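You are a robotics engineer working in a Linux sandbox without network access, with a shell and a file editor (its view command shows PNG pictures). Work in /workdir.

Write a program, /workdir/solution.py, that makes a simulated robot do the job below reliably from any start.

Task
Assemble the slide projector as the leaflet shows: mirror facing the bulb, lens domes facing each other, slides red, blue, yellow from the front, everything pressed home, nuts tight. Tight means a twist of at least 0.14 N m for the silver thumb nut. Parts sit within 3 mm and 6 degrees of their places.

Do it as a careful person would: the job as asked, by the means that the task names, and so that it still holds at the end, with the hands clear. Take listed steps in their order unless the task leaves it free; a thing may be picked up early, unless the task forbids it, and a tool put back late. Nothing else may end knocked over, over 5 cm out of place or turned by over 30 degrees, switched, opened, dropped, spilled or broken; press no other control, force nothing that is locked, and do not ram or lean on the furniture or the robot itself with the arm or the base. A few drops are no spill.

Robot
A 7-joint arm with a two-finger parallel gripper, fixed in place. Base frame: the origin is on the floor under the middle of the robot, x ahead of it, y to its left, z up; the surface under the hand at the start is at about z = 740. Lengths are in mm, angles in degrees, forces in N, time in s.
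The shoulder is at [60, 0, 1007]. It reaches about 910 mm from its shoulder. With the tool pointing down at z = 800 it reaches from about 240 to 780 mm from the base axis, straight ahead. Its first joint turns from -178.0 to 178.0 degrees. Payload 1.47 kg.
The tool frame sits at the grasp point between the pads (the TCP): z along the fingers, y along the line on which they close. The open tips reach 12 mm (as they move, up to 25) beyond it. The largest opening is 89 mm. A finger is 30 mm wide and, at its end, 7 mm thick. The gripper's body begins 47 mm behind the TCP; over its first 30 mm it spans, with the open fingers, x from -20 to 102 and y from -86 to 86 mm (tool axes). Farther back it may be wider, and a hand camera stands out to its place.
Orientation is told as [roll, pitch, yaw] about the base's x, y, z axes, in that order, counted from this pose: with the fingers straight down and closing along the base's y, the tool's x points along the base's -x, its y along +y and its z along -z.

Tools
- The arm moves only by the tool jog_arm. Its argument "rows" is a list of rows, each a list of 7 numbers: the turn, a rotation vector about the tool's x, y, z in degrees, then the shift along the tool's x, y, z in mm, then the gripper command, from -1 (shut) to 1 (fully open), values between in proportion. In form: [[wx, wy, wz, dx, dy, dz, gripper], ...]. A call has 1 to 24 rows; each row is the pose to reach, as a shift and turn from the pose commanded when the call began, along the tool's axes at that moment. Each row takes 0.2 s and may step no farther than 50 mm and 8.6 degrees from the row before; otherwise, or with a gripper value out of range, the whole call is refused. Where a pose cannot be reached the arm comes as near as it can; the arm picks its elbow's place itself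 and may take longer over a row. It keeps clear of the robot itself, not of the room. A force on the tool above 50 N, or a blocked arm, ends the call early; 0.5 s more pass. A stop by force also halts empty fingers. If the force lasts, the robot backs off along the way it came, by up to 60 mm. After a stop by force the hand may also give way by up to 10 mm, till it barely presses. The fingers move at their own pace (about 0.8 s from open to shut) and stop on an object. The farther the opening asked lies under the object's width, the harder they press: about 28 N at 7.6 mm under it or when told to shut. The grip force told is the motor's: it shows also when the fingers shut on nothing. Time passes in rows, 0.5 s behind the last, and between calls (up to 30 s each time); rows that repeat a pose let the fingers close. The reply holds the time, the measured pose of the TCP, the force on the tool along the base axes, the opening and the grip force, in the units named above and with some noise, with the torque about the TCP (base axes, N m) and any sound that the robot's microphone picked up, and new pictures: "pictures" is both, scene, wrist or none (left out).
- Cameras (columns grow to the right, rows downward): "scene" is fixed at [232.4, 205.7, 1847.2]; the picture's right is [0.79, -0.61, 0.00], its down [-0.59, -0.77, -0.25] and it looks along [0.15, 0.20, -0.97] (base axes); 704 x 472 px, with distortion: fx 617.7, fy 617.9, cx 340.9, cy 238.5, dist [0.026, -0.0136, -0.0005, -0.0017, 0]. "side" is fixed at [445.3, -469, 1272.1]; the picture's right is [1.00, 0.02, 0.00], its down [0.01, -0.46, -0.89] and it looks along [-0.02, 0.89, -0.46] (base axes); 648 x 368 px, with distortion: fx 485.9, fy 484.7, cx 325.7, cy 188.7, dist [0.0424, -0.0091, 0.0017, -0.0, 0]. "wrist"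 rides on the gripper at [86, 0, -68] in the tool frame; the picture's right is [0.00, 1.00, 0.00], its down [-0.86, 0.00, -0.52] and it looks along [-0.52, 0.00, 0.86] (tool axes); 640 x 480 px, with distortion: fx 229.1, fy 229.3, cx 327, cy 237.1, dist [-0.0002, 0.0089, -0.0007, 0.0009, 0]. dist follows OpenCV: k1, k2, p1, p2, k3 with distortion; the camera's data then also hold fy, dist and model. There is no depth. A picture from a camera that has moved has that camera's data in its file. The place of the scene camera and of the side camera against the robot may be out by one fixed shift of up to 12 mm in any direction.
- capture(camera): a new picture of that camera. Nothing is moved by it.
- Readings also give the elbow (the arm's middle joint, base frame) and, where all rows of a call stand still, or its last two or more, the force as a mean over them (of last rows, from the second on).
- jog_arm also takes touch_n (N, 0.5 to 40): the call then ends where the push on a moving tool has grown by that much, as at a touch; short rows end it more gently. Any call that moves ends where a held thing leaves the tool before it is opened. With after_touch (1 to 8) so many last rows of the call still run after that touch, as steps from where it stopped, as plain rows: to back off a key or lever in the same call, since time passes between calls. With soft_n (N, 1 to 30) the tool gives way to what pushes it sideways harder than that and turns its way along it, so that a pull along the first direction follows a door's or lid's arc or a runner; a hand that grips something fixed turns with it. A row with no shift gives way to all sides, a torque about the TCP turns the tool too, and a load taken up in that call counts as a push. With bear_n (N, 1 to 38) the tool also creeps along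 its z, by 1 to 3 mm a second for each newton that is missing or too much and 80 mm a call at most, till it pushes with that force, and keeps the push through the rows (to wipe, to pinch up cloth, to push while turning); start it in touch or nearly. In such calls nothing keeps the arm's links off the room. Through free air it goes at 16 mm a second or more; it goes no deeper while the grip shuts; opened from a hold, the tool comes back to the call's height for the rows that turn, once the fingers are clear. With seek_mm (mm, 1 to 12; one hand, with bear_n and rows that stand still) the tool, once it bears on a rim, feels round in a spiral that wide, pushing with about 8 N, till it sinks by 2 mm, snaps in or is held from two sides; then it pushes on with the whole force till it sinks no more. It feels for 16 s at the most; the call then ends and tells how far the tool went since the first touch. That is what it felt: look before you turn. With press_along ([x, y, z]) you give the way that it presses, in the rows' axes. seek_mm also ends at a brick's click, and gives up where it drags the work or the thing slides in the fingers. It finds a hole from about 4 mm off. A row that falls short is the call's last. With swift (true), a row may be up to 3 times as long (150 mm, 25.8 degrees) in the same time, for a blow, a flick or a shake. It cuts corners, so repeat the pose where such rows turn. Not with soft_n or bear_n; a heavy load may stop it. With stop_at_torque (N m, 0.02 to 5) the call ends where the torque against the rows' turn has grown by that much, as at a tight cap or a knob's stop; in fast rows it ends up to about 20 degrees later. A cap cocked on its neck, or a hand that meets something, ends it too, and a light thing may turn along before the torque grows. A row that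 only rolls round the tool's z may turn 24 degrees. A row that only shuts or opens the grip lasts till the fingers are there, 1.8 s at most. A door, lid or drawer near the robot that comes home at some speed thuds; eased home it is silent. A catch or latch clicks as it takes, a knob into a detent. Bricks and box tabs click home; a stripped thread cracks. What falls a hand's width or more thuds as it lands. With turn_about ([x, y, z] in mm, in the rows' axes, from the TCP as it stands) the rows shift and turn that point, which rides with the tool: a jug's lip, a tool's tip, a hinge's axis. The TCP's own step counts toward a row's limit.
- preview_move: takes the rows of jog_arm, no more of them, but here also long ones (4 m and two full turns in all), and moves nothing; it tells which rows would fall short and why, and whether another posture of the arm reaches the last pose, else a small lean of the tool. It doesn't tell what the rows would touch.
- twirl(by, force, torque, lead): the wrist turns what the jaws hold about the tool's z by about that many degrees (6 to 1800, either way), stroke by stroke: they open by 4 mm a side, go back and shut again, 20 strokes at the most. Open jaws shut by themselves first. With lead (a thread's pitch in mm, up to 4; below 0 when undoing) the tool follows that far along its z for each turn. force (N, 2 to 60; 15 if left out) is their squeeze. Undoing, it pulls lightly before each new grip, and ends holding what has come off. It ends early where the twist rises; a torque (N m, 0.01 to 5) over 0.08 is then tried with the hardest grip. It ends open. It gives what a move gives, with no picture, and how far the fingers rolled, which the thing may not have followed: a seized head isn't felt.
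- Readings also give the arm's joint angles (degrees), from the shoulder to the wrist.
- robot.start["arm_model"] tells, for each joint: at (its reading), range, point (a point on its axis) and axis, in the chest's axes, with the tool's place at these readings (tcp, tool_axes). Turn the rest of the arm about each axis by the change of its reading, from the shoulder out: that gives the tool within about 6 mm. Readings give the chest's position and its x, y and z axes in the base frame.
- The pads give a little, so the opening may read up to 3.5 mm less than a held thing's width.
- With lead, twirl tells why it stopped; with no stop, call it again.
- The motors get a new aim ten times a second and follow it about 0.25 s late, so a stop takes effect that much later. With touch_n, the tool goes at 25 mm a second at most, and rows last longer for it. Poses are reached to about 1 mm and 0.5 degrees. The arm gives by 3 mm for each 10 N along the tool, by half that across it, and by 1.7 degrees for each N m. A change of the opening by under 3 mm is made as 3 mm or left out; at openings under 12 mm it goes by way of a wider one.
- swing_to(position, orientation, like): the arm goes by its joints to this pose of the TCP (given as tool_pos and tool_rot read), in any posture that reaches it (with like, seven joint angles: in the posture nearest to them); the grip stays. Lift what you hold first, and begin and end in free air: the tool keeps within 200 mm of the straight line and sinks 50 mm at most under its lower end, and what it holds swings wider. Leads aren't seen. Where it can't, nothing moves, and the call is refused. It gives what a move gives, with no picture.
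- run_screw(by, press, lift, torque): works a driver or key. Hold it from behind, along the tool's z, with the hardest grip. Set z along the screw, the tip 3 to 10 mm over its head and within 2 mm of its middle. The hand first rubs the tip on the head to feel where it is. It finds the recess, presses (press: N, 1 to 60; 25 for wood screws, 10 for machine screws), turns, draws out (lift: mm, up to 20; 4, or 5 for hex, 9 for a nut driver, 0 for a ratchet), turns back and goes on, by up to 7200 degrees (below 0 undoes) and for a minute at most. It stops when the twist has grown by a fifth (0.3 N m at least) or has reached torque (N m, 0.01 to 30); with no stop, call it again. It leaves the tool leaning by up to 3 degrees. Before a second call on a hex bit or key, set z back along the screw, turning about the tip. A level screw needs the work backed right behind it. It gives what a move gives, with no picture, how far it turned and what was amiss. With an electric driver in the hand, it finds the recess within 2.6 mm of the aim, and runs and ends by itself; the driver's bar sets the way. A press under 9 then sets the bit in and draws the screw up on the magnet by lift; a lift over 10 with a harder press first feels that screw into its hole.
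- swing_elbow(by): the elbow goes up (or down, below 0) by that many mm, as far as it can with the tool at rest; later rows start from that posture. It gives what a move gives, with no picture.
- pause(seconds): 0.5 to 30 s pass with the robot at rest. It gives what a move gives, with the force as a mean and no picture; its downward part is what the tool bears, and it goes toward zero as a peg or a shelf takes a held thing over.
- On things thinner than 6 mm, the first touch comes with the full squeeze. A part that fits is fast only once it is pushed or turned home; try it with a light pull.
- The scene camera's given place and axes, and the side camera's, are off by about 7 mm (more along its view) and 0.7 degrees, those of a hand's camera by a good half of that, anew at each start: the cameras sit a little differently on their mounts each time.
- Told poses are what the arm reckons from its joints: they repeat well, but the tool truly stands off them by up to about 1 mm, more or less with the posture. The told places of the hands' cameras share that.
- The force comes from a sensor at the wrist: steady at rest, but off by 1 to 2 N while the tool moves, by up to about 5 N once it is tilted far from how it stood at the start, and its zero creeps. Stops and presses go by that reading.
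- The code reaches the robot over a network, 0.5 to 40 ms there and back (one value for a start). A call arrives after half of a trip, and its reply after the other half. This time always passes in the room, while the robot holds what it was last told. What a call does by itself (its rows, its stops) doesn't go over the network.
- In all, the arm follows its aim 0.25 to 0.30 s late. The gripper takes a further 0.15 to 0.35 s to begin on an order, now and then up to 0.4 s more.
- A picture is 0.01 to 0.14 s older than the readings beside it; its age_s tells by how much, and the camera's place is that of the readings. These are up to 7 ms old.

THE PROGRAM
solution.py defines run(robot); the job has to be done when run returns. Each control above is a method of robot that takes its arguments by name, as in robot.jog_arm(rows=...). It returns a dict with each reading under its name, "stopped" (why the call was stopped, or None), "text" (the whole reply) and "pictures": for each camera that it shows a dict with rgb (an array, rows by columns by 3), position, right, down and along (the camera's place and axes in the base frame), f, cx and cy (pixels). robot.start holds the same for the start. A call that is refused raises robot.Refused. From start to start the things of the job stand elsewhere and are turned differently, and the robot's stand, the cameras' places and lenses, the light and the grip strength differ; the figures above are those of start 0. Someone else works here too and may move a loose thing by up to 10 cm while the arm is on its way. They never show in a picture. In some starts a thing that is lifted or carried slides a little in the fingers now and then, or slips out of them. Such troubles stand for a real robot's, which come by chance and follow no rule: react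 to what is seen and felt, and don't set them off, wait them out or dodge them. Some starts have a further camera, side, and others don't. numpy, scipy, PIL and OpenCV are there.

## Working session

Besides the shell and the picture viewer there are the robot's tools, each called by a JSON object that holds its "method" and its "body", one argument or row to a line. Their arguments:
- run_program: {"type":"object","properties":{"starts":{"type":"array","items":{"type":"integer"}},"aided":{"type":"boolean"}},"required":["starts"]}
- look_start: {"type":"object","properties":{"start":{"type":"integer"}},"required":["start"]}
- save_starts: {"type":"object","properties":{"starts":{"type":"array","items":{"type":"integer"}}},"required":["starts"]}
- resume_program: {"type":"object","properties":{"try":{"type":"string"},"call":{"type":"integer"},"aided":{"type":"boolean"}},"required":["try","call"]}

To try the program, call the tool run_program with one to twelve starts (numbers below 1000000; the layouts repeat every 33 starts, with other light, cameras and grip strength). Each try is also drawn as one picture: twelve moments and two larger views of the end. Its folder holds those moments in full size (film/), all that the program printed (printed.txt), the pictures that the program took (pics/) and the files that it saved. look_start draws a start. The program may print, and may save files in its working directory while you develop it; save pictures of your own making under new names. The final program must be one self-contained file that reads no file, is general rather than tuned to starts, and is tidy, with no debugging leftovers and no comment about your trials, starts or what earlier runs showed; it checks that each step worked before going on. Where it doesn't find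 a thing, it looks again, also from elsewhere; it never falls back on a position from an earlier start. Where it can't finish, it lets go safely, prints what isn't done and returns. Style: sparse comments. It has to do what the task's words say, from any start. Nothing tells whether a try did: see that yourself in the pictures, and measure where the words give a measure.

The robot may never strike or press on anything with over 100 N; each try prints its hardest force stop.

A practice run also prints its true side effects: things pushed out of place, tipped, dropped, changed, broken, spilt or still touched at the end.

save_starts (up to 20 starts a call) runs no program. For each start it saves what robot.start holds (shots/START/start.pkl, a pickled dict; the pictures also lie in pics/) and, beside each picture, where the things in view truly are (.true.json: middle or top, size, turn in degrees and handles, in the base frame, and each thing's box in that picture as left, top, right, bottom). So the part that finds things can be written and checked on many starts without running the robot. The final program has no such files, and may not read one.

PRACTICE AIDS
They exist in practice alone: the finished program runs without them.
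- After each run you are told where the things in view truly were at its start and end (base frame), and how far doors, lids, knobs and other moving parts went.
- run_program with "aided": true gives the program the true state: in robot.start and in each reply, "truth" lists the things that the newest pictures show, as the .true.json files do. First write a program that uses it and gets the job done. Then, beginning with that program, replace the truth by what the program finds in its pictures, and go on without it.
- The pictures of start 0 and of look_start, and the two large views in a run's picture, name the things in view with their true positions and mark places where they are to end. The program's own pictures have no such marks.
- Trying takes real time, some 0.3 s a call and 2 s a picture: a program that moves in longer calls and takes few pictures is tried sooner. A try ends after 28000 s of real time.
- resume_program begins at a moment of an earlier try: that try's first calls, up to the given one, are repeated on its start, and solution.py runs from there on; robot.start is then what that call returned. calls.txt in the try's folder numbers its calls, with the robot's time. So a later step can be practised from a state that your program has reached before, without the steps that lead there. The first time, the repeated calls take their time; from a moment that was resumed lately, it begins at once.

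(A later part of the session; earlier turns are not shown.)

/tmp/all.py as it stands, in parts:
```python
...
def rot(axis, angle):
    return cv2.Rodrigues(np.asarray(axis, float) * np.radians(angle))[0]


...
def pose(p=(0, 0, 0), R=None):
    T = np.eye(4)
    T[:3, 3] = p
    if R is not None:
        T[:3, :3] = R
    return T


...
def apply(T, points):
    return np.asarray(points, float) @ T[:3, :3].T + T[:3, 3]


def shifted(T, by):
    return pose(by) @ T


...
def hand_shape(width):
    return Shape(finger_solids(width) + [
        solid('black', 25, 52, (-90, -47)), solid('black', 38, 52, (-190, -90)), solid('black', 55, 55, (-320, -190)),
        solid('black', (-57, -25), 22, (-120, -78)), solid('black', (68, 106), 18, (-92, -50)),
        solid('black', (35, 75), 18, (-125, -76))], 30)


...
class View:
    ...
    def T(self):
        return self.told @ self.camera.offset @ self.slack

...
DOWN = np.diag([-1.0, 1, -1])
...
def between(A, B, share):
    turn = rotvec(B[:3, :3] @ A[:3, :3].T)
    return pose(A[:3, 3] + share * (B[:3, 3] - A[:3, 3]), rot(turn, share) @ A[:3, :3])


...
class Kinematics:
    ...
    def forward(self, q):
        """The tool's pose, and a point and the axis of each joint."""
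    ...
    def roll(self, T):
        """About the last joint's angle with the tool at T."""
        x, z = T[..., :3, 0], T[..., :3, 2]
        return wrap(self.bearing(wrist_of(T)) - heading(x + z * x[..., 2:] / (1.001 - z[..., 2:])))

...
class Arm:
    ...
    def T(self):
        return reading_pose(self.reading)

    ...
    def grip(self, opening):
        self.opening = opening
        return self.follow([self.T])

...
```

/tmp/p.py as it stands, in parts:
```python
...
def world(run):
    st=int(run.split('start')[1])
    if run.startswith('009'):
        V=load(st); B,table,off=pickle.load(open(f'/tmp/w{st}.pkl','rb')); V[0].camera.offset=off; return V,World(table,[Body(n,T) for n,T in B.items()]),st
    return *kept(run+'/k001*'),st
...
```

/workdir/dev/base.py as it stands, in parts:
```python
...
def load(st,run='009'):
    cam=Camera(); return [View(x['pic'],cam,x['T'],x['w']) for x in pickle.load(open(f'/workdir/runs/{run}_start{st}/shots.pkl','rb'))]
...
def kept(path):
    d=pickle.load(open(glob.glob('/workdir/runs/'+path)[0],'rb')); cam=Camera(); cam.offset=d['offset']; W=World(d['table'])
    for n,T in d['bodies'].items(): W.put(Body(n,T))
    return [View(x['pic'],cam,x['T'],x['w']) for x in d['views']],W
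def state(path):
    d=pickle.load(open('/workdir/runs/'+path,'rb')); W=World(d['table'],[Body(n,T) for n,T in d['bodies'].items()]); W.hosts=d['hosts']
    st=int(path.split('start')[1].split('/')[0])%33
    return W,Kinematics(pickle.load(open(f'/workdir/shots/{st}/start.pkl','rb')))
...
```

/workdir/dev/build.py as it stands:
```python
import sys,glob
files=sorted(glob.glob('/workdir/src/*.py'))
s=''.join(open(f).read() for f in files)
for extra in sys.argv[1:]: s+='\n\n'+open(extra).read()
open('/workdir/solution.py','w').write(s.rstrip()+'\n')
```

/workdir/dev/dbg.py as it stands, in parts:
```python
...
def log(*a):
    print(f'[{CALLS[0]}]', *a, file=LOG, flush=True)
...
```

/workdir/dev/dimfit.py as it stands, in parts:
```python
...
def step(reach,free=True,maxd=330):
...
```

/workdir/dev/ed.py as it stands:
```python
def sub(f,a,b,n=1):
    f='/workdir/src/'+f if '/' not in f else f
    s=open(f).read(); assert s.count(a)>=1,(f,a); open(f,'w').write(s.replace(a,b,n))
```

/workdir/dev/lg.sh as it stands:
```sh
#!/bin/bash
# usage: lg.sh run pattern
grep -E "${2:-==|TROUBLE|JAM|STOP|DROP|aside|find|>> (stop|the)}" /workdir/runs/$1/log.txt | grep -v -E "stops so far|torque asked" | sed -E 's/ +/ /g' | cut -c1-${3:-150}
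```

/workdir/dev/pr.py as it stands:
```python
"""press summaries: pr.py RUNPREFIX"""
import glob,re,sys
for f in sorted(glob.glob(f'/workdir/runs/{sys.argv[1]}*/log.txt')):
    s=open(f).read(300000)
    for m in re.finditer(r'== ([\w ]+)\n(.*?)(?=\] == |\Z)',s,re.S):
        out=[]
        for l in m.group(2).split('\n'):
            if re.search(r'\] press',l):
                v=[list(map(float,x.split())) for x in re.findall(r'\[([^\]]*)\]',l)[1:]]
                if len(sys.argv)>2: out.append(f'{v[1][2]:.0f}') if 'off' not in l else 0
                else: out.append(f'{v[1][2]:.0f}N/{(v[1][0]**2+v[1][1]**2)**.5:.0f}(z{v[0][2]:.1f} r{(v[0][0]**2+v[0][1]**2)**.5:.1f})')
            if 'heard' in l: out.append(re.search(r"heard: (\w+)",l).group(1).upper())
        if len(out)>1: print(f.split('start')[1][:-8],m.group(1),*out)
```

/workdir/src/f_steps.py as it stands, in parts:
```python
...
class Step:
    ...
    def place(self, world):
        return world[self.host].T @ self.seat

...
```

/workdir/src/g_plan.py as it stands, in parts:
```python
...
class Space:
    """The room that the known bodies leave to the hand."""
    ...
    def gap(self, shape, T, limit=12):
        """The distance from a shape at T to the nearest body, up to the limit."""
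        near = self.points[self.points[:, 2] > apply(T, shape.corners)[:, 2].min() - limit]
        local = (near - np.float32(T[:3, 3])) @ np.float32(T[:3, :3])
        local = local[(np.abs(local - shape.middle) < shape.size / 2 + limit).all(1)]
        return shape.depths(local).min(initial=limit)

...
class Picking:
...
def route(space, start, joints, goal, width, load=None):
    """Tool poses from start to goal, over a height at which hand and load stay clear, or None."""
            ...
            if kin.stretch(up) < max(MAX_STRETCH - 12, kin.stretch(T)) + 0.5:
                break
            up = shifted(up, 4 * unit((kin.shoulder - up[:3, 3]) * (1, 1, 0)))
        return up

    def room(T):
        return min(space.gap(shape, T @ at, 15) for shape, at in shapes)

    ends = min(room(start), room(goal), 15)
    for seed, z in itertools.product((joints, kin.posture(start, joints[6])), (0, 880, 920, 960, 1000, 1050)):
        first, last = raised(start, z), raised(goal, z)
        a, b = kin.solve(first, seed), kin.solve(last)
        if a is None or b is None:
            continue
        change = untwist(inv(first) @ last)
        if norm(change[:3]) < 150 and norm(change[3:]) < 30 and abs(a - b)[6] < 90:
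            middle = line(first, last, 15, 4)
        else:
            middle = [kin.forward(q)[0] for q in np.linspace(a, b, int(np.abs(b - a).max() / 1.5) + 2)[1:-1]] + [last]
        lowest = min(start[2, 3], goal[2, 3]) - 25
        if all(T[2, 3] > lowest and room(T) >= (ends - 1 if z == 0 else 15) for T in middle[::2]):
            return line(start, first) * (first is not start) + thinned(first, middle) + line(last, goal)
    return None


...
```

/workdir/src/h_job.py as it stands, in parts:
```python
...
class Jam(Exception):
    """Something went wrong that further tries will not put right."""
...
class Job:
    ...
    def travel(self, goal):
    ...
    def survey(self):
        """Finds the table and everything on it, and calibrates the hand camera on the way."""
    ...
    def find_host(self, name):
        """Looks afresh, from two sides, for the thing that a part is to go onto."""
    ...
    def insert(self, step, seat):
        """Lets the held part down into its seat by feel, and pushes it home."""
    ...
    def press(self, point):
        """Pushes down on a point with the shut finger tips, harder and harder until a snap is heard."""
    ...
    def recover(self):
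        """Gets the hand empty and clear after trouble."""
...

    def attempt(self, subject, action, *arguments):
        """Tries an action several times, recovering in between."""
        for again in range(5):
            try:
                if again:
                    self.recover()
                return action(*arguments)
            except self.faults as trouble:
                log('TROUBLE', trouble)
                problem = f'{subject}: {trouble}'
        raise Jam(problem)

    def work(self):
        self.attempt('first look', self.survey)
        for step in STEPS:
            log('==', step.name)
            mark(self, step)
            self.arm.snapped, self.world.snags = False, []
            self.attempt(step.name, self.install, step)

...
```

```bash
cd /workdir && python3 -c "
import json,glob
d=json.load(open('shots/68/pics/000_scene.true.json')); print(d.keys()); print({k for t in d['things'] for k in t}); print([(t['name'],t['size']) for t in d['things']])
print(glob.glob('start0/pics/*')); print(open('start0/pics/000_scene.json').read()[:200])"
cat > dev/hard.py <<'E'
_install = Job.install
def install(job, step):
    _install(job, step)
    tops = {'mirror': (0,0,59.8), 'lens 1': (0,0,59.8), 'lens 2': (0,0,59.8), 'filter': (0,0,59.8), 'house': (3,0,76.7), 'carrier': (0,0,17), 'blue slide': (0,0,50), 'strap': (0,0,7.9), 'barrel': (-20.4,0,-8)}
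    if step.name in tops:
        job.arm.snapped = False
        log('HARD', step.name)
        P = step.place(job.world)
        if step.name in ('barrel', 'blue slide', 'house', 'carrier'):
            B = job.world['bed'].T[:3, :3]
            Ts = [pose(P[:3, 3] + 130 * Z, B @ rot(Z, a) @ DOWN) for a in (90, -90)]
            job.travel(min(Ts, key=lambda T: abs(job.kin.roll(T))))
            job.arm.grip(0)
        job.press(apply(P, tops[step.name]))
Job.install = install
E
python3 dev/build.py dev/dbg.py dev/hard.py
```

```text
dict_keys(['time_s', 'things'])
{'box', 'tilt', 'size', 'foot_top_z', 'name', 'centre', 'yaw'}
[('projector bed', [320.0, 136.0, 96.0]), ('black-framed mirror', [8.0, 56.0, 60.0]), ('condenser lens', [14.0, 56.0, 60.0]), ('condenser lens', [14.0, 56.0, 60.0]), ('green heat filter', [8.0, 56.0, 60.0]), ('red lamp house', [155.0, 77.0, 96.0]), ('cream slide carrier', [16.0, 178.0, 43.0]), ('red glass slide', [3.0, 50.0, 50.0]), ('blue glass slide', [3.0, 50.0, 50.0]), ('yellow glass slide', [3.0, 50.0, 50.0]), ('black lens barrel', [68.0, 51.0, 51.0]), ('brass strap', [22.0, 92.0, 8.0]), ('projector bulb', [24.0, 24.0, 58.0]), ('black chimney cowl', [41.0, 41.0, 21.0]), ('cream tilt knob', [28.0, 28.0, 18.0]), ('silver thumb nut', [22.0, 22.0, 12.0])]
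['start0/pics/000_scene.png', 'start0/pics/000_wrist.json', 'start0/pics/000_scene.json', 'start0/pics/000_wrist.png', 'start0/pics/000_side.json', 'start0/pics/000_side.png']
{"position": [232.4, 205.7, 1847.2], "right": [0.7924, -0.61, 0.0], "down": [-0.5902, -0.7666, -0.2529], "along": [0.1543, 0.2004, -0.9675], "f": 617.7, "cx": 340.9, "cy": 238.5, "fy": 617.9, "dist": 
```

{"method": "run_program", "body": {
  "starts": [69]
}}

```text
start 69: the program ran to its end; ended at 1458 s after 658 calls; force stops 1, the hardest at 50 N; side effects: none; picture: runs/028_start69/film.png
truly, at the start (base frame, mm): projector bed middle [402.0, 419.0, 788.0], turned 75.0 degrees; black-framed mirror middle [37.0, 642.0, 779.0], turned -55.0 degrees; condenser lens middle [10.0, 680.0, 779.0], turned -55.0 degrees; condenser lens middle [68.0, 599.0, 779.0], turned -55.0 degrees; green heat filter middle [96.0, 561.0, 779.0], turned -55.0 degrees; red lamp house middle [193.0, 746.0, 797.0], turned 5.0 degrees; cream slide carrier middle [601.0, 304.0, 770.0], turned -50.0 degrees; red glass slide middle [521.0, 191.0, 774.0], turned -50.0 degrees; blue glass slide middle [546.0, 160.0, 774.0], turned -50.0 degrees; yellow glass slide middle [495.0, 221.0, 774.0], turned -50.0 degrees; black lens barrel middle [683.0, 283.0, 774.0], turned 47.0 degrees; brass strap middle [620.0, 196.0, 761.0], turned -50.0 degrees; projector bulb middle [123.0, 522.0, 780.0], turned -55.0 degrees; black chimney cowl middle [307.0, 640.0, 757.0], turned -15.0 degrees; cream tilt knob middle [723.0, 132.0, 758.0], turned -121.0 degrees; silver thumb nut middle [567.0, 104.0, 755.0], turned 116.0 degrees
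truly, at the end (base frame, mm): projector bed middle [426.0, 334.0, 788.0], turned 66.0 degrees; black-framed mirror middle [371.0, 207.0, 796.0], turned 66.0 degrees; condenser lens middle [400.0, 274.0, 796.0], turned 66.0 degrees; condenser lens middle [420.0, 320.0, 796.0], turned -113.0 degrees; green heat filter middle [410.0, 296.0, 796.0], turned -114.0 degrees; red lamp house middle [400.0, 258.0, 814.0], turned 66.0 degrees; cream slide carrier middle [438.0, 360.0, 781.0], turned 66.0 degrees; red glass slide middle [522.0, 189.0, 774.0], turned -49.0 degrees; blue glass slide middle [548.0, 158.0, 774.0], turned -49.0 degrees; yellow glass slide middle [496.0, 219.0, 774.0], turned -49.0 degrees; black lens barrel middle [467.0, 428.0, 795.0], turned 66.0 degrees; brass strap middle [463.0, 420.0, 821.0], turned -114.0 degrees; projector bulb middle [385.0, 239.0, 797.0], turned -99.0 degrees; black chimney cowl middle [391.0, 229.0, 860.0], turned -20.0 degrees; cream tilt knob middle [527.0, 443.0, 773.0], turned -128.0 degrees; silver thumb nut middle [430.0, 435.0, 831.0], turned 143.0 degrees
Stopped: red slide: the arm fell short
Not done: red slide, blue slide, yellow slide
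```

```bash
cd /workdir && python3 dev/pr.py 028 | sed -E 's/ r[0-9.]+//g'; dev/lg.sh 028_start69 "TROUBLE|STOP"
```

```text
69 bulb 14N/6(z0.0) 10N/1(z0.9) 17N/1(z0.5) SNAP 25N/2(z-0.2) 14N/5(z-0.1) 4N/2(z-0.1)
69 knob 13N/7(z0.3) 11N/4(z0.9) 18N/3(z0.8) 25N/6(z0.7) SNAP 32N/8(z-0.3) 25N/1(z-0.2) 13N/7(z-0.2) 4N/2(z-0.1)
69 mirror 14N/7(z0.3) 10N/4(z0.5) 17N/4(z0.5) 24N/5(z0.5) 32N/6(z0.5) 37N/6(z0.4) 39N/4(z0.5) 37N/3(z0.5) 45N/7(z0.5) 25N/4(z0.5) 12N/5(z0.6) 4N/3(z0.8)
69 lens 1 14N/7(z0.1) 11N/3(z0.7) 18N/4(z0.7) 24N/4(z0.3) 33N/5(z0.5) 39N/5(z0.5) 38N/4(z0.3) 39N/2(z0.3) 45N/5(z0.3) 26N/4(z0.3) 13N/6(z0.5) 4N/2(z0.6)
69 lens 2 15N/8(z0.5) 9N/2(z0.5) 18N/4(z0.5) 25N/5(z0.5) 32N/6(z0.5) 39N/7(z0.5) 38N/4(z0.3) 38N/3(z0.3) 45N/6(z0.3) 24N/6(z0.4) 14N/5(z0.5) 4N/2(z0.7)
69 filter 14N/7(z-0.1) 10N/2(z0.7) 18N/4(z0.7) 25N/5(z0.6) 32N/5(z0.6) 38N/5(z0.6) 39N/3(z0.6) 38N/3(z0.3) 44N/5(z0.3) 26N/4(z0.4) 14N/6(z0.5) 4N/2(z0.6)
69 house 12N/5(z-0.1) 9N/3(z0.3) 18N/5(z0.3) 24N/6(z0.2) 32N/7(z0.2) 38N/5(z0.2) 37N/3(z0.2) 38N/1(z0.2) 44N/4(z0.1) 25N/8(z0.3) 13N/7(z0.5) 4N/4(z0.5)
69 cowl 11N/4(z0.1) 10N/3(z1.1) SNAP 17N/4(z0.1) 14N/1(z0.1) 4N/3(z0.1)
69 barrel 10N/4(z1.2) 10N/3(z-0.6) 19N/6(z-0.7) 26N/6(z-0.7) 33N/7(z-0.7) 39N/7(z-0.7) 39N/4(z-0.7) 38N/2(z-0.7) 43N/5(z-0.7) 24N/9(z-0.7) 14N/6(z-0.7) 5N/2(z-0.8)
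69 strap 8N/1(z0.7) 10N/3(z0.4) 19N/5(z0.4) 25N/5(z0.4) 33N/7(z0.3) 39N/7(z0.3) 38N/4(z0.3) 38N/2(z0.6) 43N/4(z0.5) 25N/7(z0.6) 14N/6(z0.3) 4N/2(z0.5)
69 carrier 16N/9(z0.0) 10N/2(z4.7) 18N/2(z4.7) 24N/3(z4.7) 31N/3(z4.7) 38N/4(z4.7) 39N/0(z4.7) 38N/3(z4.7) 45N/1(z4.8) 24N/15(z4.7) 12N/14(z4.7) 5N/10(z5.5)
69 red slide 4N/2(z-1.0) 4N/1(z-0.1) 4N/1(z-0.3) 3N/1(z-0.7) 6N/2(z-0.9)
[480] TROUBLE the arm fell short
[547] TROUBLE stopped in row 12: the force on the tool passed its limit at 50 N (the readings are from after the stop); the commanded pose is now the 
[578] TROUBLE the arm fell short
[610] TROUBLE the arm fell short
[643] TROUBLE the arm fell short
[643] STOP Traceback (most recent call last):
```

```bash
cd /workdir; sed -n '/HARD carrier/,$p' runs/028_start69/log.txt | grep -v -E "press [0-9]" | sed -E 's/ +/ /g' | cut -c1-125 | uniq | head -64
```

```text
[452] HARD carrier
[453] travel 14 [ 0.03 0.03 0.43 -0.01 -0.01 -0.47] [ 46. 23. 7. 100. -3. 57. 68.]
[455] travel 4 [-0.18 0.9 -0.21 0. -0.1 0.1 ] [ 46. 28. 6. 104. -4. 49. 69.]
[467] press more [0.8 0.87 4.81] [-0.7 -0.4 44.9]
[468] press off [0.5 0.77 4.71] [ 8.4 11.9 24.2]
[469] press off [0.3 0.67 4.71] [ 7.9 11.5 12.4]
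[470] press off [-1. 0.27 5.51] [5.8 8.4 5.3]
[471] == red slide
[471] take red slide 2.4 3 23 [0, 0]
[472] travel 10 [ 0.46 0.05 -0.74 -0.13 0.09 -0.23] [ 15. 14. 8. 120. -2. 46. -16.]
[473] spot red slide [ 1.76 -2.67 0.01 -0.45 -0.37 1.05] [0.91 0.73]
[477] down [ 0.11 -0.41 -0.23 -0.15 0.1 -0.18] [-0.1 0. 0.1]
[478] grip 3 2.7 24.9 [-0.1 0.1 0.1] [ 0.11 -0.41 -0.23 -0.15 0.1 -0.18]
[480] travel 12 [ 6.94 -0.39 -15.69 0.49 -0.21 0.33] [38. 29. 9. 92. -5. 59. 64.]
[480] TROUBLE the arm fell short
[482] aside red slide [520.44 190.78 748.85] rack
[483] travel 11 [-0.62 0.55 -0.36 -0.15 0.11 -0.09] [ 13. 16. 10. 121. -4. 43. -15.]
[484] in hand [ 5.83 -0. 0.73 -0.15 -15.41 -0.04] 0.83
[484] aim [ 2.3 -2.03 -0.01] 0.33 260
[487] depth [ 0.53 0.87 17.73] [0.9 0.3 1. ]
[488] depth [ 0.43 0.77 17.63] [-0.2 0.6 5.3]
[490] travel 3 [ 1.14 -0.54 -0.33 -0. -0.01 -0.04] [ 8. 10. 14. 136. 8. 20. -27.]
[491] in hand [ 0.24 0.06 0.04 -0.01 0.47 0.07] 0.82
[491] aim [-0.95 -0.57 -0.07] 0.3 269
[494] depth [ 0.58 -0.42 18.09] [ 0.1 -0.6 0.6]
[495] depth [ 0.78 -0.42 18.09] [-1.8 -1.2 4.1]
[497] travel 15 [ 0.19 0.34 -0.35 -0. 0.3 0.08] [24. 25. -3. 87. 1. 68. 72.]
[500] travel 22 [-0.27 0.25 0.35 0.1 -0.1 -0.02] [ 4. 26. 17. 86. -8. 69. -68.]
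[501] remeasure slides board [-0.46 0.62 0.03] 0.55
[502] travel 10 [ 0.24 -0. -0.33 -0.13 -0. -0.08] [ 6. 10. 15. 136. 7. 21. -27.]
[503] in hand [-0.11 -0.12 -0.01 0.21 0.01 -0.25] 0.83
[503] aim [-0.02 -0.28 -0.01] 0.52 271
[507] depth [ 0.64 -0.19 17.54] [-0.4 -0.2 0.2]
[508] depth [ 0.54 -0.09 17.44] [-2.2 -2. 4.1]
[510] travel 3 [-0.51 -0.08 -0.17 0.03 0.02 0.15] [ 6. 10. 15. 136. 7. 21. -26.]
[511] in hand [-0. -0.02 -0.02 -0.11 0.11 -0.08] 0.82
[511] aim [ 0.23 0.12 -0.03] 0.53 269
[515] depth [ 0.28 -0.2 18.08] [-1. -0.5 1.3]
[516] depth [ 0.68 -0.2 18.08] [-1.3 -0.8 4.7]
[518] travel 3 [-0.19 -0.85 -0.13 0.04 0.23 -0.03] [ 6. 10. 15. 136. 8. 21. -27.]
[519] in hand [ 0.24 0.31 -0.06 -0.43 0.06 0.58] 0.79
[519] aim [ 0.25 -0.25 -0.04] 0.54 270
[523] depth [ 0.59 0.05 -0.99] [-0.4 0. 0.7]
[524] pressed [ 0.79 0.15 -0.99] [-1.9 -0.4 4.3]
[528] travel 13 [ 1.14 -0.95 -0.8 0.2 -0.1 0.25] [ 13. 4. 12. 115. -1. 61. 64.]
[531] travel 19 [-0.69 0.07 0.7 -0.2 -0.1 -0.05] [ 6. 4. 13. 116. -1. 61. -62.]
[532] remeasure slides board [-0.61 0.42 0.07] 0.56
[532] find red slide [0.69 0.61] [521.92 187.96 773.91] [0. 0. 1.]
[534] travel 21 [-0.12 0.43 -0.35 -0. -0.1 -0.06] [ 17. 9. 9. 120. -2. 52. 74.]
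[537] travel 22 [-0.06 -0.34 0.25 -0. 0.1 0.24] [ 3. 9. 16. 120. -3. 52. -71.]
[538] find close red slide [1.23 0.67] [521.86 187.84 774.09] [-0. -0. 1.]
[538] spot red slide [-0.03 -0.06 0.05 0.05 0.04 0.03] [1.3 0.69]
[538] take red slide 2.4 3 23 [0, 0]
[539] travel 10 [-0.1 -0.1 0.23 -0.07 -0.06 -0.22] [ 10. 14. 12. 119. -4. 47. -17.]
[540] spot red slide [ 0.36 -0.07 0.01 -0.07 -0.09 0.12] [0.89 0.76]
[544] down [-0.23 -0.12 -0.17 0.04 -0.07 -0.09] [0. 0.1 0.2]
[545] grip 3 2.7 25.2 [-0.1 -0.2 0.3] [-0.3 -0.05 -0.17 0.04 -0.07 -0.09]
[547] >> stopped in row 12: the force on the tool passed its limit at 50 N (the readings are from after the stop); the comman
[547] TROUBLE stopped in row 12: the force on the tool passed its limit at 50 N (the readings are from after the stop); the c
[548] >> None ['stops so far: 1, the hardest at 50 N']
[549] >> None ['stops so far: 1, the hardest at 50 N']
[549] aside red slide [521.33 187.55 748.93] rack
[550] >> None ['stops so far: 1, the hardest at 50 N']
[550] travel 11 [-0.08 0.11 -0.39 -0.25 -0.16 0.19] [ 10. 16. 13. 121. -6. 44. -14.]
```

View /workdir/runs/028_start69/film.png

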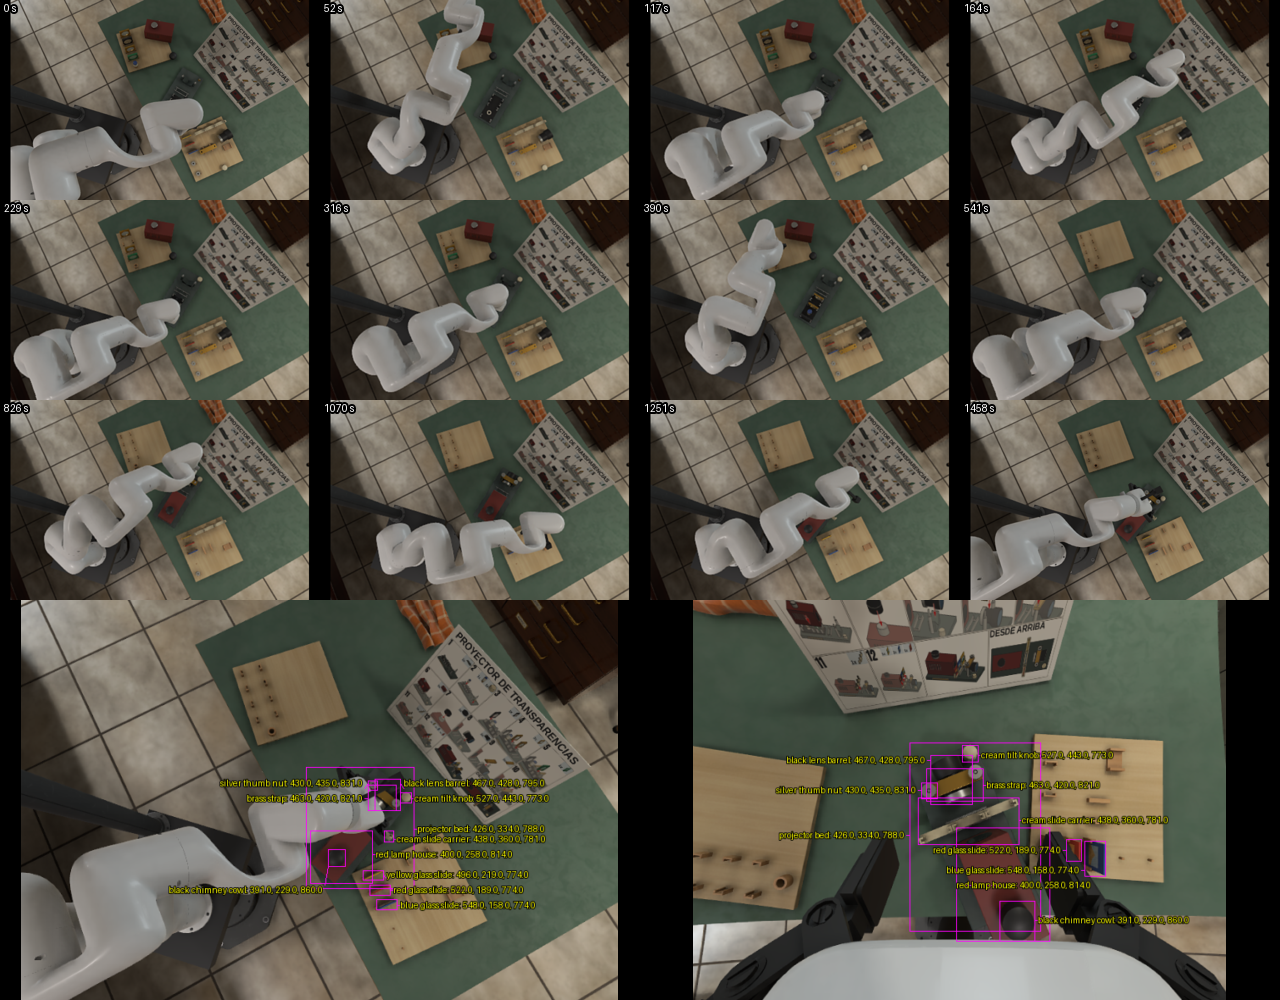

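```bash
cd /workdir && cat > /tmp/rt3.py <<'E'
exec(open('/workdir/dev/base.py').read())
W,kin=state('028_start69/state_red_slide.pkl'); q=np.array([46,28,6,104,-4,49,69.]); T=shifted(kin.forward(q)[0],10*Z)
G=kept(os.path.relpath(sorted(glob.glob('/workdir/runs/028_start69/k*_red_slide.pkl'))[0],'/workdir/runs'))[0][0].tool
sp=Space(W,kin); r=route(sp,T,q,G,23)
print([(round(P[2,3]),round(float(sp.gap(hand_shape(23),P,15)),1)) for P in [T]+r])
E
python3 /tmp/rt3.py
python3 - <<'E'
import sys; sys.path.insert(0,'dev')
from ed import sub
sub('g_plan.py',"    ends = min(room(start), room(goal), 15)\n","    tightest = max(min(room(start), room(goal)) - 1, 2)\n")
sub('g_plan.py',"(ends - 1 if z == 0 else 15)","(15 if z else tightest)")
sub('h_job.py','''    def attempt(self, subject, action, *arguments):
        """Tries an action several times, recovering in between."""
        for again in range(5):
            try:
                if again:
                    self.recover()
                return action(*arguments)
            except self.faults as trouble:
                log('TROUBLE', trouble)
                problem = f'{subject}: {trouble}'
        raise Jam(problem)
''','''    def attempt(self, step=None):
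        """Tries a step, or else the survey, several times, recovering in between."""
        for again in range(5):
            try:
                if again:
                    self.recover()
                if again and step:
                    self.find_host(step.host)
                return self.install(step) if step else self.survey()
            except self.faults as trouble:
                log('TROUBLE', trouble)
                problem = f'{step.name if step else "survey"}: {trouble}'
        raise Jam(problem)
''')
sub('h_job.py',"self.attempt('first look', self.survey)","self.attempt()")
sub('h_job.py',"self.attempt(step.name, self.install, step)","self.attempt(step)")
E
python3 /tmp/rt3.py; python3 dev/final.py; python3 dev/build.py dev/dbg.py
```

```text
[(833, -2.9), (833, -2.9), (837, -2.8), (840, 9.6), (844, 15.0), (847, 15.0), (850, 15.0), (853, 15.0), (855, 15.0), (855, 15.0), (855, 15.0)]
[(833, -2.9), (856, 2.0), (880, 15.0), (881, 15.0), (881, 15.0), (881, 15.0), (881, 15.0), (881, 15.0), (881, 15.0), (880, 15.0), (880, 15.0), (855, 15.0)]
2142 lines; long: []
unused []
unread attrs set()
```

{"method": "run_program", "body": {
  "starts": [70,74,76,85,86,87,101,106]
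}}

```text
start 70: the program ran to its end; ended at 1088 s after 419 calls; force stops 0; side effects: none; picture: runs/029_start70/film.png
truly, at the start (base frame, mm): projector bed middle [330.0, 321.0, 788.0], turned 122.0 degrees; black-framed mirror middle [29.0, 561.0, 779.0], turned -37.0 degrees; condenser lens middle [-9.0, 589.0, 779.0], turned -37.0 degrees; condenser lens middle [71.0, 529.0, 779.0], turned -37.0 degrees; green heat filter middle [108.0, 501.0, 779.0], turned -37.0 degrees; red lamp house middle [125.0, 716.0, 797.0], turned -126.0 degrees; cream slide carrier middle [591.0, 209.0, 770.0], turned 141.0 degrees; red glass slide middle [456.0, 76.0, 774.0], turned -44.0 degrees; blue glass slide middle [485.0, 48.0, 774.0], turned -44.0 degrees; yellow glass slide middle [428.0, 104.0, 774.0], turned -44.0 degrees; black lens barrel middle [694.0, 301.0, 765.0], turned 179.0 degrees; brass strap middle [555.0, 92.0, 761.0], turned -44.0 degrees; projector bulb middle [146.0, 472.0, 780.0], turned -37.0 degrees; black chimney cowl middle [211.0, 548.0, 759.0], turned 140.0 degrees; cream tilt knob middle [704.0, 42.0, 749.0], turned -13.0 degrees; silver thumb nut middle [529.0, -1.0, 755.0], turned -44.0 degrees
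truly, at the end (base frame, mm): projector bed middle [330.0, 321.0, 788.0], turned 122.0 degrees; black-framed mirror middle [403.0, 203.0, 796.0], turned 122.0 degrees; condenser lens middle [365.0, 265.0, 796.0], turned 122.0 degrees; condenser lens middle [338.0, 308.0, 796.0], turned -58.0 degrees; green heat filter middle [352.0, 286.0, 796.0], turned -58.0 degrees; red lamp house middle [369.0, 256.0, 808.0], turned 122.0 degrees; cream slide carrier middle [315.0, 345.0, 781.0], turned -58.0 degrees; red glass slide middle [364.0, 375.0, 802.0], turned -59.0 degrees; blue glass slide middle [315.0, 345.0, 802.0], turned -58.0 degrees; yellow glass slide middle [266.0, 315.0, 802.0], turned -58.0 degrees; black lens barrel middle [276.0, 408.0, 795.0], turned 122.0 degrees; brass strap middle [281.0, 400.0, 821.0], turned -58.0 degrees; projector bulb middle [385.0, 233.0, 797.0], turned -105.0 degrees; black chimney cowl middle [384.0, 233.0, 856.0], turned 171.0 degrees; cream tilt knob middle [298.0, 466.0, 773.0], turned 112.0 degrees; silver thumb nut middle [249.0, 381.0, 831.0], turned 30.0 degrees
The projector is assembled.

start 74: the program ran to its end; ended at 1065 s after 419 calls; force stops 0; side effects: none; picture: runs/029_start74/film.png
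truly, at the start (base frame, mm): projector bed middle [504.0, 417.0, 788.0], turned -116.0 degrees; black-framed mirror middle [126.0, 596.0, 779.0], turned -44.0 degrees; condenser lens middle [93.0, 628.0, 779.0], turned -44.0 degrees; condenser lens middle [164.0, 559.0, 779.0], turned -44.0 degrees; green heat filter middle [198.0, 526.0, 779.0], turned -44.0 degrees; red lamp house middle [267.0, 757.0, 797.0], turned -138.0 degrees; cream slide carrier middle [767.0, 354.0, 761.0], turned 54.0 degrees; red glass slide middle [573.0, 191.0, 774.0], turned -45.0 degrees; blue glass slide middle [601.0, 163.0, 774.0], turned -45.0 degrees; yellow glass slide middle [544.0, 219.0, 774.0], turned -45.0 degrees; black lens barrel middle [768.0, 248.0, 774.0], turned -46.0 degrees; brass strap middle [672.0, 205.0, 761.0], turned -45.0 degrees; projector bulb middle [232.0, 493.0, 780.0], turned -44.0 degrees; black chimney cowl middle [382.0, 624.0, 759.0], turned -4.0 degrees; cream tilt knob middle [653.0, 50.0, 758.0], turned -137.0 degrees; silver thumb nut middle [643.0, 113.0, 755.0], turned -45.0 degrees
truly, at the end (base frame, mm): projector bed middle [504.0, 417.0, 788.0], turned -116.0 degrees; black-framed mirror middle [565.0, 541.0, 796.0], turned -116.0 degrees; condenser lens middle [533.0, 476.0, 796.0], turned -116.0 degrees; condenser lens middle [511.0, 431.0, 796.0], turned 64.0 degrees; green heat filter middle [522.0, 453.0, 796.0], turned -116.0 degrees; red lamp house middle [537.0, 484.0, 808.0], turned -116.0 degrees; cream slide carrier middle [492.0, 392.0, 781.0], turned 64.0 degrees; red glass slide middle [439.0, 417.0, 802.0], turned -116.0 degrees; blue glass slide middle [491.0, 392.0, 802.0], turned -116.0 degrees; yellow glass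 slide middle [543.0, 366.0, 802.0], turned -116.0 degrees; black lens barrel middle [459.0, 325.0, 795.0], turned -116.0 degrees; brass strap middle [463.0, 332.0, 821.0], turned -116.0 degrees; projector bulb middle [550.0, 510.0, 797.0], turned -115.0 degrees; black chimney cowl middle [549.0, 509.0, 856.0], turned -53.0 degrees; cream tilt knob middle [398.0, 312.0, 773.0], turned -134.0 degrees; silver thumb nut middle [496.0, 316.0, 831.0], turned -3.0 degrees
The projector is assembled.

start 76: the program ran to its end; ended at 1010 s after 389 calls; force stops 0; side effects: none; picture: runs/029_start76/film.png
truly, at the start (base frame, mm): projector bed middle [483.0, 406.0, 788.0], turned 165.0 degrees; black-framed mirror middle [161.0, 607.0, 779.0], turned -36.0 degrees; condenser lens middle [123.0, 635.0, 779.0], turned -36.0 degrees; condenser lens middle [204.0, 575.0, 779.0], turned -36.0 degrees; green heat filter middle [241.0, 548.0, 779.0], turned -36.0 degrees; red lamp house middle [210.0, 765.0, 797.0], turned 135.0 degrees; cream slide carrier middle [675.0, 276.0, 770.0], turned -43.0 degrees; red glass slide middle [609.0, 153.0, 774.0], turned -43.0 degrees; blue glass slide middle [638.0, 126.0, 774.0], turned -43.0 degrees; yellow glass slide middle [579.0, 180.0, 774.0], turned -43.0 degrees; black lens barrel middle [853.0, 256.0, 770.0], turned 82.0 degrees; brass strap middle [707.0, 171.0, 761.0], turned -43.0 degrees; projector bulb middle [279.0, 520.0, 780.0], turned -36.0 degrees; black chimney cowl middle [313.0, 672.0, 759.0], turned -173.0 degrees; cream tilt knob middle [805.0, 111.0, 758.0], turned -148.0 degrees; silver thumb nut middle [681.0, 61.0, 755.0], turned 96.0 degrees
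truly, at the end (base frame, mm): projector bed middle [483.0, 406.0, 788.0], turned 165.0 degrees; black-framed mirror middle [617.0, 370.0, 796.0], turned 165.0 degrees; condenser lens middle [547.0, 389.0, 796.0], turned 165.0 degrees; condenser lens middle [499.0, 401.0, 796.0], turned -15.0 degrees; green heat filter middle [523.0, 395.0, 796.0], turned 165.0 degrees; red lamp house middle [556.0, 386.0, 808.0], turned 165.0 degrees; cream slide carrier middle [456.0, 413.0, 781.0], turned -15.0 degrees; red glass slide middle [471.0, 469.0, 802.0], turned -15.0 degrees; blue glass slide middle [456.0, 413.0, 802.0], turned -15.0 degrees; yellow glass slide middle [441.0, 356.0, 802.0], turned -15.0 degrees; black lens barrel middle [385.0, 432.0, 795.0], turned 165.0 degrees; brass strap middle [393.0, 430.0, 821.0], turned -15.0 degrees; projector bulb middle [584.0, 379.0, 797.0], turned -107.0 degrees; black chimney cowl middle [583.0, 378.0, 856.0], turned 68.0 degrees; cream tilt knob middle [361.0, 489.0, 773.0], turned -105.0 degrees; silver thumb nut middle [383.0, 394.0, 831.0], turned -144.0 degrees
The projector is assembled.

start 85: the program ran to its end; ended at 1114 s after 433 calls; force stops 0; side effects: none; picture: runs/029_start85/film.png
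truly, at the start (base frame, mm): projector bed middle [486.0, 307.0, 788.0], turned -135.0 degrees; black-framed mirror middle [111.0, 519.0, 779.0], turned -33.0 degrees; condenser lens middle [72.0, 545.0, 779.0], turned -33.0 degrees; condenser lens middle [156.0, 491.0, 779.0], turned -33.0 degrees; green heat filter middle [195.0, 466.0, 779.0], turned -33.0 degrees; red lamp house middle [224.0, 662.0, 797.0], turned 178.0 degrees; cream slide carrier middle [608.0, 205.0, 770.0], turned -45.0 degrees; red glass slide middle [537.0, 85.0, 774.0], turned -45.0 degrees; blue glass slide middle [566.0, 57.0, 774.0], turned -45.0 degrees; yellow glass slide middle [509.0, 113.0, 774.0], turned -45.0 degrees; black lens barrel middle [836.0, 176.0, 765.0], turned -116.0 degrees; brass strap middle [636.0, 99.0, 761.0], turned -45.0 degrees; projector bulb middle [215.0, 421.0, 761.0], turned -71.0 degrees; black chimney cowl middle [296.0, 530.0, 759.0], turned -171.0 degrees; cream tilt knob middle [765.0, 89.0, 758.0], turned 105.0 degrees; silver thumb nut middle [608.0, 7.0, 755.0], turned -45.0 degrees
truly, at the end (base frame, mm): projector bed middle [486.0, 307.0, 788.0], turned -135.0 degrees; black-framed mirror middle [585.0, 405.0, 796.0], turned -135.0 degrees; condenser lens middle [533.0, 354.0, 796.0], turned -135.0 degrees; condenser lens middle [497.0, 318.0, 796.0], turned 45.0 degrees; green heat filter middle [515.0, 336.0, 796.0], turned -135.0 degrees; red lamp house middle [540.0, 361.0, 808.0], turned -135.0 degrees; cream slide carrier middle [466.0, 287.0, 781.0], turned 45.0 degrees; red glass slide middle [426.0, 328.0, 802.0], turned -135.0 degrees; blue glass slide middle [466.0, 288.0, 802.0], turned -135.0 degrees; yellow glass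 slide middle [507.0, 247.0, 802.0], turned -135.0 degrees; black lens barrel middle [414.0, 235.0, 796.0], turned -135.0 degrees; brass strap middle [420.0, 239.0, 821.0], turned -135.0 degrees; projector bulb middle [560.0, 380.0, 797.0], turned -177.0 degrees; black chimney cowl middle [560.0, 380.0, 856.0], turned 68.0 degrees; cream tilt knob middle [353.0, 242.0, 773.0], turned 136.0 degrees; silver thumb nut middle [446.0, 214.0, 831.0], turned 6.0 degrees
The projector is assembled.

start 86: the program ran to its end; ended at 1015 s after 388 calls; force stops 0; side effects: none; picture: runs/029_start86/film.png
truly, at the start (base frame, mm): projector bed middle [421.0, 440.0, 788.0], turned 30.0 degrees; black-framed mirror middle [65.0, 597.0, 779.0], turned -45.0 degrees; condenser lens middle [31.0, 630.0, 779.0], turned -45.0 degrees; condenser lens middle [102.0, 559.0, 779.0], turned -45.0 degrees; green heat filter middle [136.0, 526.0, 779.0], turned -45.0 degrees; red lamp house middle [233.0, 709.0, 797.0], turned -115.0 degrees; cream slide carrier middle [603.0, 268.0, 770.0], turned -49.0 degrees; red glass slide middle [525.0, 152.0, 774.0], turned -49.0 degrees; blue glass slide middle [551.0, 122.0, 774.0], turned -49.0 degrees; yellow glass slide middle [498.0, 182.0, 774.0], turned -49.0 degrees; black lens barrel middle [720.0, 301.0, 770.0], turned -123.0 degrees; brass strap middle [624.0, 160.0, 761.0], turned -49.0 degrees; projector bulb middle [196.0, 498.0, 761.0], turned 19.0 degrees; black chimney cowl middle [360.0, 634.0, 755.0], turned -61.0 degrees; cream tilt knob middle [806.0, 144.0, 755.0], turned 39.0 degrees; silver thumb nut middle [603.0, 62.0, 755.0], turned 46.0 degrees
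truly, at the end (base frame, mm): projector bed middle [421.0, 440.0, 788.0], turned 30.0 degrees; black-framed mirror middle [300.0, 372.0, 796.0], turned 30.0 degrees; condenser lens middle [363.0, 408.0, 796.0], turned 30.0 degrees; condenser lens middle [407.0, 432.0, 796.0], turned -150.0 degrees; green heat filter middle [385.0, 420.0, 796.0], turned -150.0 degrees; red lamp house middle [355.0, 402.0, 808.0], turned 30.0 degrees; cream slide carrier middle [445.0, 455.0, 781.0], turned 30.0 degrees; red glass slide middle [474.0, 405.0, 802.0], turned 30.0 degrees; blue glass slide middle [445.0, 454.0, 802.0], turned 30.0 degrees; yellow glass slide middle [416.0, 505.0, 802.0], turned 30.0 degrees; black lens barrel middle [509.0, 490.0, 796.0], turned 30.0 degrees; brass strap middle [503.0, 487.0, 821.0], turned -150.0 degrees; projector bulb middle [330.0, 389.0, 797.0], turned 125.0 degrees; black chimney cowl middle [331.0, 388.0, 856.0], turned -48.0 degrees; cream tilt knob middle [567.0, 467.0, 773.0], turned 167.0 degrees; silver thumb nut middle [484.0, 519.0, 831.0], turned 109.0 degrees
The projector is assembled.

start 87: the program ran to its end; ended at 1356 s after 679 calls; force stops 0; side effects: none; picture: runs/029_start87/film.png
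truly, at the start (base frame, mm): projector bed middle [363.0, 416.0, 788.0], turned -29.0 degrees; black-framed mirror middle [29.0, 650.0, 779.0], turned -50.0 degrees; condenser lens middle [-1.0, 686.0, 779.0], turned -50.0 degrees; condenser lens middle [64.0, 610.0, 779.0], turned -50.0 degrees; green heat filter middle [94.0, 574.0, 779.0], turned -50.0 degrees; red lamp house middle [189.0, 776.0, 797.0], turned -119.0 degrees; cream slide carrier middle [571.0, 311.0, 770.0], turned -45.0 degrees; red glass slide middle [500.0, 192.0, 774.0], turned -45.0 degrees; blue glass slide middle [528.0, 163.0, 774.0], turned -45.0 degrees; yellow glass slide middle [472.0, 220.0, 774.0], turned -45.0 degrees; black lens barrel middle [697.0, 358.0, 765.0], turned -57.0 degrees; brass strap middle [599.0, 205.0, 761.0], turned -45.0 degrees; projector bulb middle [125.0, 539.0, 780.0], turned -50.0 degrees; black chimney cowl middle [304.0, 674.0, 756.0], turned -107.0 degrees; cream tilt knob middle [722.0, 164.0, 758.0], turned -27.0 degrees; silver thumb nut middle [570.0, 113.0, 755.0], turned -45.0 degrees
truly, at the end (base frame, mm): projector bed middle [363.0, 416.0, 788.0], turned -29.0 degrees; black-framed mirror middle [241.0, 484.0, 796.0], turned -29.0 degrees; condenser lens middle [305.0, 449.0, 796.0], turned -29.0 degrees; condenser lens middle [349.0, 424.0, 796.0], turned 151.0 degrees; green heat filter middle [327.0, 436.0, 796.0], turned 151.0 degrees; red lamp house middle [296.0, 452.0, 808.0], turned -29.0 degrees; cream slide carrier middle [387.0, 403.0, 781.0], turned -29.0 degrees; red glass slide middle [504.0, 187.0, 796.0], turned -43.0 degrees; blue glass slide middle [527.0, 160.0, 774.0], turned -45.0 degrees; yellow glass slide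 middle [470.0, 216.0, 774.0], turned -45.0 degrees; black lens barrel middle [452.0, 367.0, 795.0], turned -29.0 degrees; brass strap middle [445.0, 371.0, 821.0], turned -29.0 degrees; projector bulb middle [272.0, 467.0, 797.0], turned -75.0 degrees; black chimney cowl middle [271.0, 466.0, 856.0], turned -71.0 degrees; cream tilt knob middle [461.0, 305.0, 773.0], turned -72.0 degrees; silver thumb nut middle [463.0, 403.0, 831.0], turned -85.0 degrees
Stopped: red slide: it does not go into its place
Not done: red slide, blue slide, yellow slide

start 101: the program ran to its end; ended at 1163 s after 518 calls; force stops 0; side effects: none; picture: runs/029_start101/film.png
truly, at the start (base frame, mm): projector bed middle [556.0, 467.0, 788.0], turned 165.0 degrees; black-framed mirror middle [231.0, 671.0, 779.0], turned -46.0 degrees; condenser lens middle [199.0, 705.0, 779.0], turned -46.0 degrees; condenser lens middle [268.0, 633.0, 779.0], turned -46.0 degrees; green heat filter middle [300.0, 599.0, 779.0], turned -46.0 degrees; red lamp house middle [266.0, 808.0, 797.0], turned 43.0 degrees; cream slide carrier middle [714.0, 311.0, 770.0], turned -45.0 degrees; red glass slide middle [643.0, 191.0, 774.0], turned -45.0 degrees; blue glass slide middle [672.0, 163.0, 774.0], turned -45.0 degrees; yellow glass slide middle [615.0, 219.0, 774.0], turned -45.0 degrees; black lens barrel middle [858.0, 328.0, 765.0], turned -42.0 degrees; brass strap middle [742.0, 205.0, 761.0], turned -45.0 degrees; projector bulb middle [333.0, 565.0, 780.0], turned -46.0 degrees; black chimney cowl middle [370.0, 604.0, 759.0], turned 51.0 degrees; cream tilt knob middle [829.0, 97.0, 754.0], turned -161.0 degrees; silver thumb nut middle [730.0, 119.0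, 755.0], turned 62.0 degrees
truly, at the end (base frame, mm): projector bed middle [556.0, 466.0, 788.0], turned 165.0 degrees; black-framed mirror middle [690.0, 430.0, 796.0], turned 165.0 degrees; condenser lens middle [620.0, 449.0, 796.0], turned 165.0 degrees; condenser lens middle [572.0, 462.0, 796.0], turned -15.0 degrees; green heat filter middle [596.0, 456.0, 796.0], turned 165.0 degrees; red lamp house middle [629.0, 447.0, 808.0], turned 165.0 degrees; cream slide carrier middle [529.0, 474.0, 781.0], turned -15.0 degrees; red glass slide middle [544.0, 530.0, 802.0], turned -15.0 degrees; blue glass slide middle [530.0, 474.0, 802.0], turned -15.0 degrees; yellow glass slide middle [514.0, 419.0, 802.0], turned -15.0 degrees; black lens barrel middle [457.0, 493.0, 795.0], turned 165.0 degrees; brass strap middle [465.0, 491.0, 821.0], turned -15.0 degrees; projector bulb middle [656.0, 439.0, 797.0], turned -165.0 degrees; black chimney cowl middle [656.0, 439.0, 856.0], turned 79.0 degrees; cream tilt knob middle [434.0, 550.0, 773.0], turned -93.0 degrees; silver thumb nut middle [456.0, 455.0, 831.0], turned 82.0 degrees
The projector is assembled.

start 106: the program ran to its end; ended at 1201 s after 481 calls; force stops 0; side effects: none; picture: runs/029_start106/film.png
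truly, at the start (base frame, mm): projector bed middle [501.0, 416.0, 788.0], turned 107.0 degrees; black-framed mirror middle [173.0, 654.0, 779.0], turned -48.0 degrees; condenser lens middle [142.0, 689.0, 779.0], turned -48.0 degrees; condenser lens middle [208.0, 615.0, 779.0], turned -48.0 degrees; green heat filter middle [240.0, 579.0, 779.0], turned -48.0 degrees; red lamp house middle [375.0, 780.0, 796.0], turned 55.0 degrees; cream slide carrier middle [714.0, 311.0, 770.0], turned -45.0 degrees; red glass slide middle [643.0, 191.0, 774.0], turned -45.0 degrees; blue glass slide middle [672.0, 163.0, 774.0], turned -45.0 degrees; yellow glass slide middle [615.0, 219.0, 774.0], turned -45.0 degrees; black lens barrel middle [852.0, 319.0, 770.0], turned 42.0 degrees; brass strap middle [742.0, 205.0, 761.0], turned -45.0 degrees; projector bulb middle [271.0, 544.0, 780.0], turned -48.0 degrees; black chimney cowl middle [332.0, 635.0, 759.0], turned -33.0 degrees; cream tilt knob middle [866.0, 131.0, 749.0], turned -42.0 degrees; silver thumb nut middle [714.0, 113.0, 755.0], turned -45.0 degrees
truly, at the end (base frame, mm): projector bed middle [499.0, 414.0, 788.0], turned 106.0 degrees; black-framed mirror middle [537.0, 281.0, 796.0], turned 106.0 degrees; condenser lens middle [517.0, 351.0, 796.0], turned 106.0 degrees; condenser lens middle [504.0, 399.0, 796.0], turned -74.0 degrees; green heat filter middle [510.0, 375.0, 796.0], turned -74.0 degrees; red lamp house middle [521.0, 341.0, 808.0], turned 106.0 degrees; cream slide carrier middle [492.0, 441.0, 781.0], turned -74.0 degrees; red glass slide middle [547.0, 458.0, 802.0], turned -74.0 degrees; blue glass slide middle [491.0, 442.0, 802.0], turned -74.0 degrees; yellow glass slide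 middle [436.0, 426.0, 802.0], turned -74.0 degrees; black lens barrel middle [471.0, 512.0, 795.0], turned 106.0 degrees; brass strap middle [474.0, 505.0, 821.0], turned -74.0 degrees; projector bulb middle [528.0, 314.0, 797.0], turned -99.0 degrees; black chimney cowl middle [528.0, 314.0, 856.0], turned -26.0 degrees; cream tilt knob middle [507.0, 562.0, 773.0], turned -93.0 degrees; silver thumb nut middle [437.0, 494.0, 831.0], turned 54.0 degrees
The projector is assembled.
```

```bash
cd /workdir; python3 dev/pr.py 029 s | tr '\n' ';'; echo; for d in runs/029_*; do echo "--- $d"; dev/lg.sh ${d#runs/} "TROUBLE|STOP|aside|find close|shove" 110; grep -c "torque asked" $d/log.txt; done
```

```text
101 bulb 15 10 18 SNAP 25;101 knob 13 10 18 25 SNAP 32;101 cowl 11 10 SNAP 18;101 blue slide 4 11;106 bulb 16 10 18 25 SNAP 33;106 knob 12 11 18 26 32 39 SNAP 1;106 cowl 12 10 18 SNAP 25;70 bulb 14 9 19 25 SNAP 32;70 knob 12 9 18 26 SNAP 32;70 cowl 11 11 18 24 SNAP 32;74 bulb 15 10 18 SNAP 26;74 knob 11 10 17 SNAP 24;74 cowl 11 10 18 SNAP 26;76 bulb 15 10 18 25 SNAP 32;76 knob 12 10 18 24 SNAP 33;76 cowl 13 10 18 SNAP 25;85 bulb 15 10 18 SNAP 25;85 knob 9 11 17 SNAP 26;85 cowl 12 10 SNAP 19;86 bulb SNAP 15;86 knob 12 10 19 24 33 SNAP 38;86 cowl 11 9 SNAP 18;87 bulb SNAP 14;87 knob 10 10 SNAP 17;87 cowl 12 10 18 SNAP 26;
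--- runs/029_start101
[121] aside house [504.96 294.82 740. ] None
[315] aside nut 2 [550. 309.8 740.05] None
[451] TROUBLE it does not go into its place
[453] aside blue slide [644.16 191.44 748.92] rack
[478] find close blue slide [1.04 0.64] [642.66 189.84 774.46] [ 0.01 -0.01 -1. ]
2
--- runs/029_start106
[61] TROUBLE stopped in row 4: the held thing left the tool; the commanded pose is now the measured one
[79] find close knob [2.26 0.65] [864.09 108.45 748.93] [-0. 0. 1.]
[302] aside barrel [325. 444.9 764.9] None
[321] find close barrel [1.35 0.39] [325.46 443.01 764.7 ] [-1. 0. 0.]
2
--- runs/029_start70
2
--- runs/029_start74
[118] TROUBLE stopped in row 4: the held thing left the tool; the commanded pose is now the measured one
[137] find close lens 1 [2.04 0.61] [ 91.29 629.64 778.65] [0.16 0.01 0.99]
2
--- runs/029_start76
2
--- runs/029_start85
[29] aside bulb [384.9 416.4 751.7] None
[48] find close bulb [2.47 0.43] [378.57 443.46 751.71] [-1. 0. 0.]
[320] shove [ 7.76 -28.98 0. ] [ 7.56 -30.09 -9.74] [-0.3 0.1 1.2]
[333] find close nut 2 [1.41 0.65] [664.29 -40.37 755.08] [0. 0. 1.]
2
--- runs/029_start86
2
--- runs/029_start87
[384] TROUBLE it does not go into its place
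[386] aside red slide [499.6 192.23 748.69] rack
[433] TROUBLE it does not go into its place
[435] aside red slide [498.78 191.5 748.67] rack
[482] TROUBLE it does not go into its place
[484] aside red slide [498.99 191.07 748.66] rack
[531] TROUBLE it does not go into its place
[533] aside red slide [499.8 190.32 748.73] rack
[579] TROUBLE it does not go into its place
[579] STOP Traceback (most recent call last):
[581] aside red slide [499.93 189.78 748.89] rack
2
```

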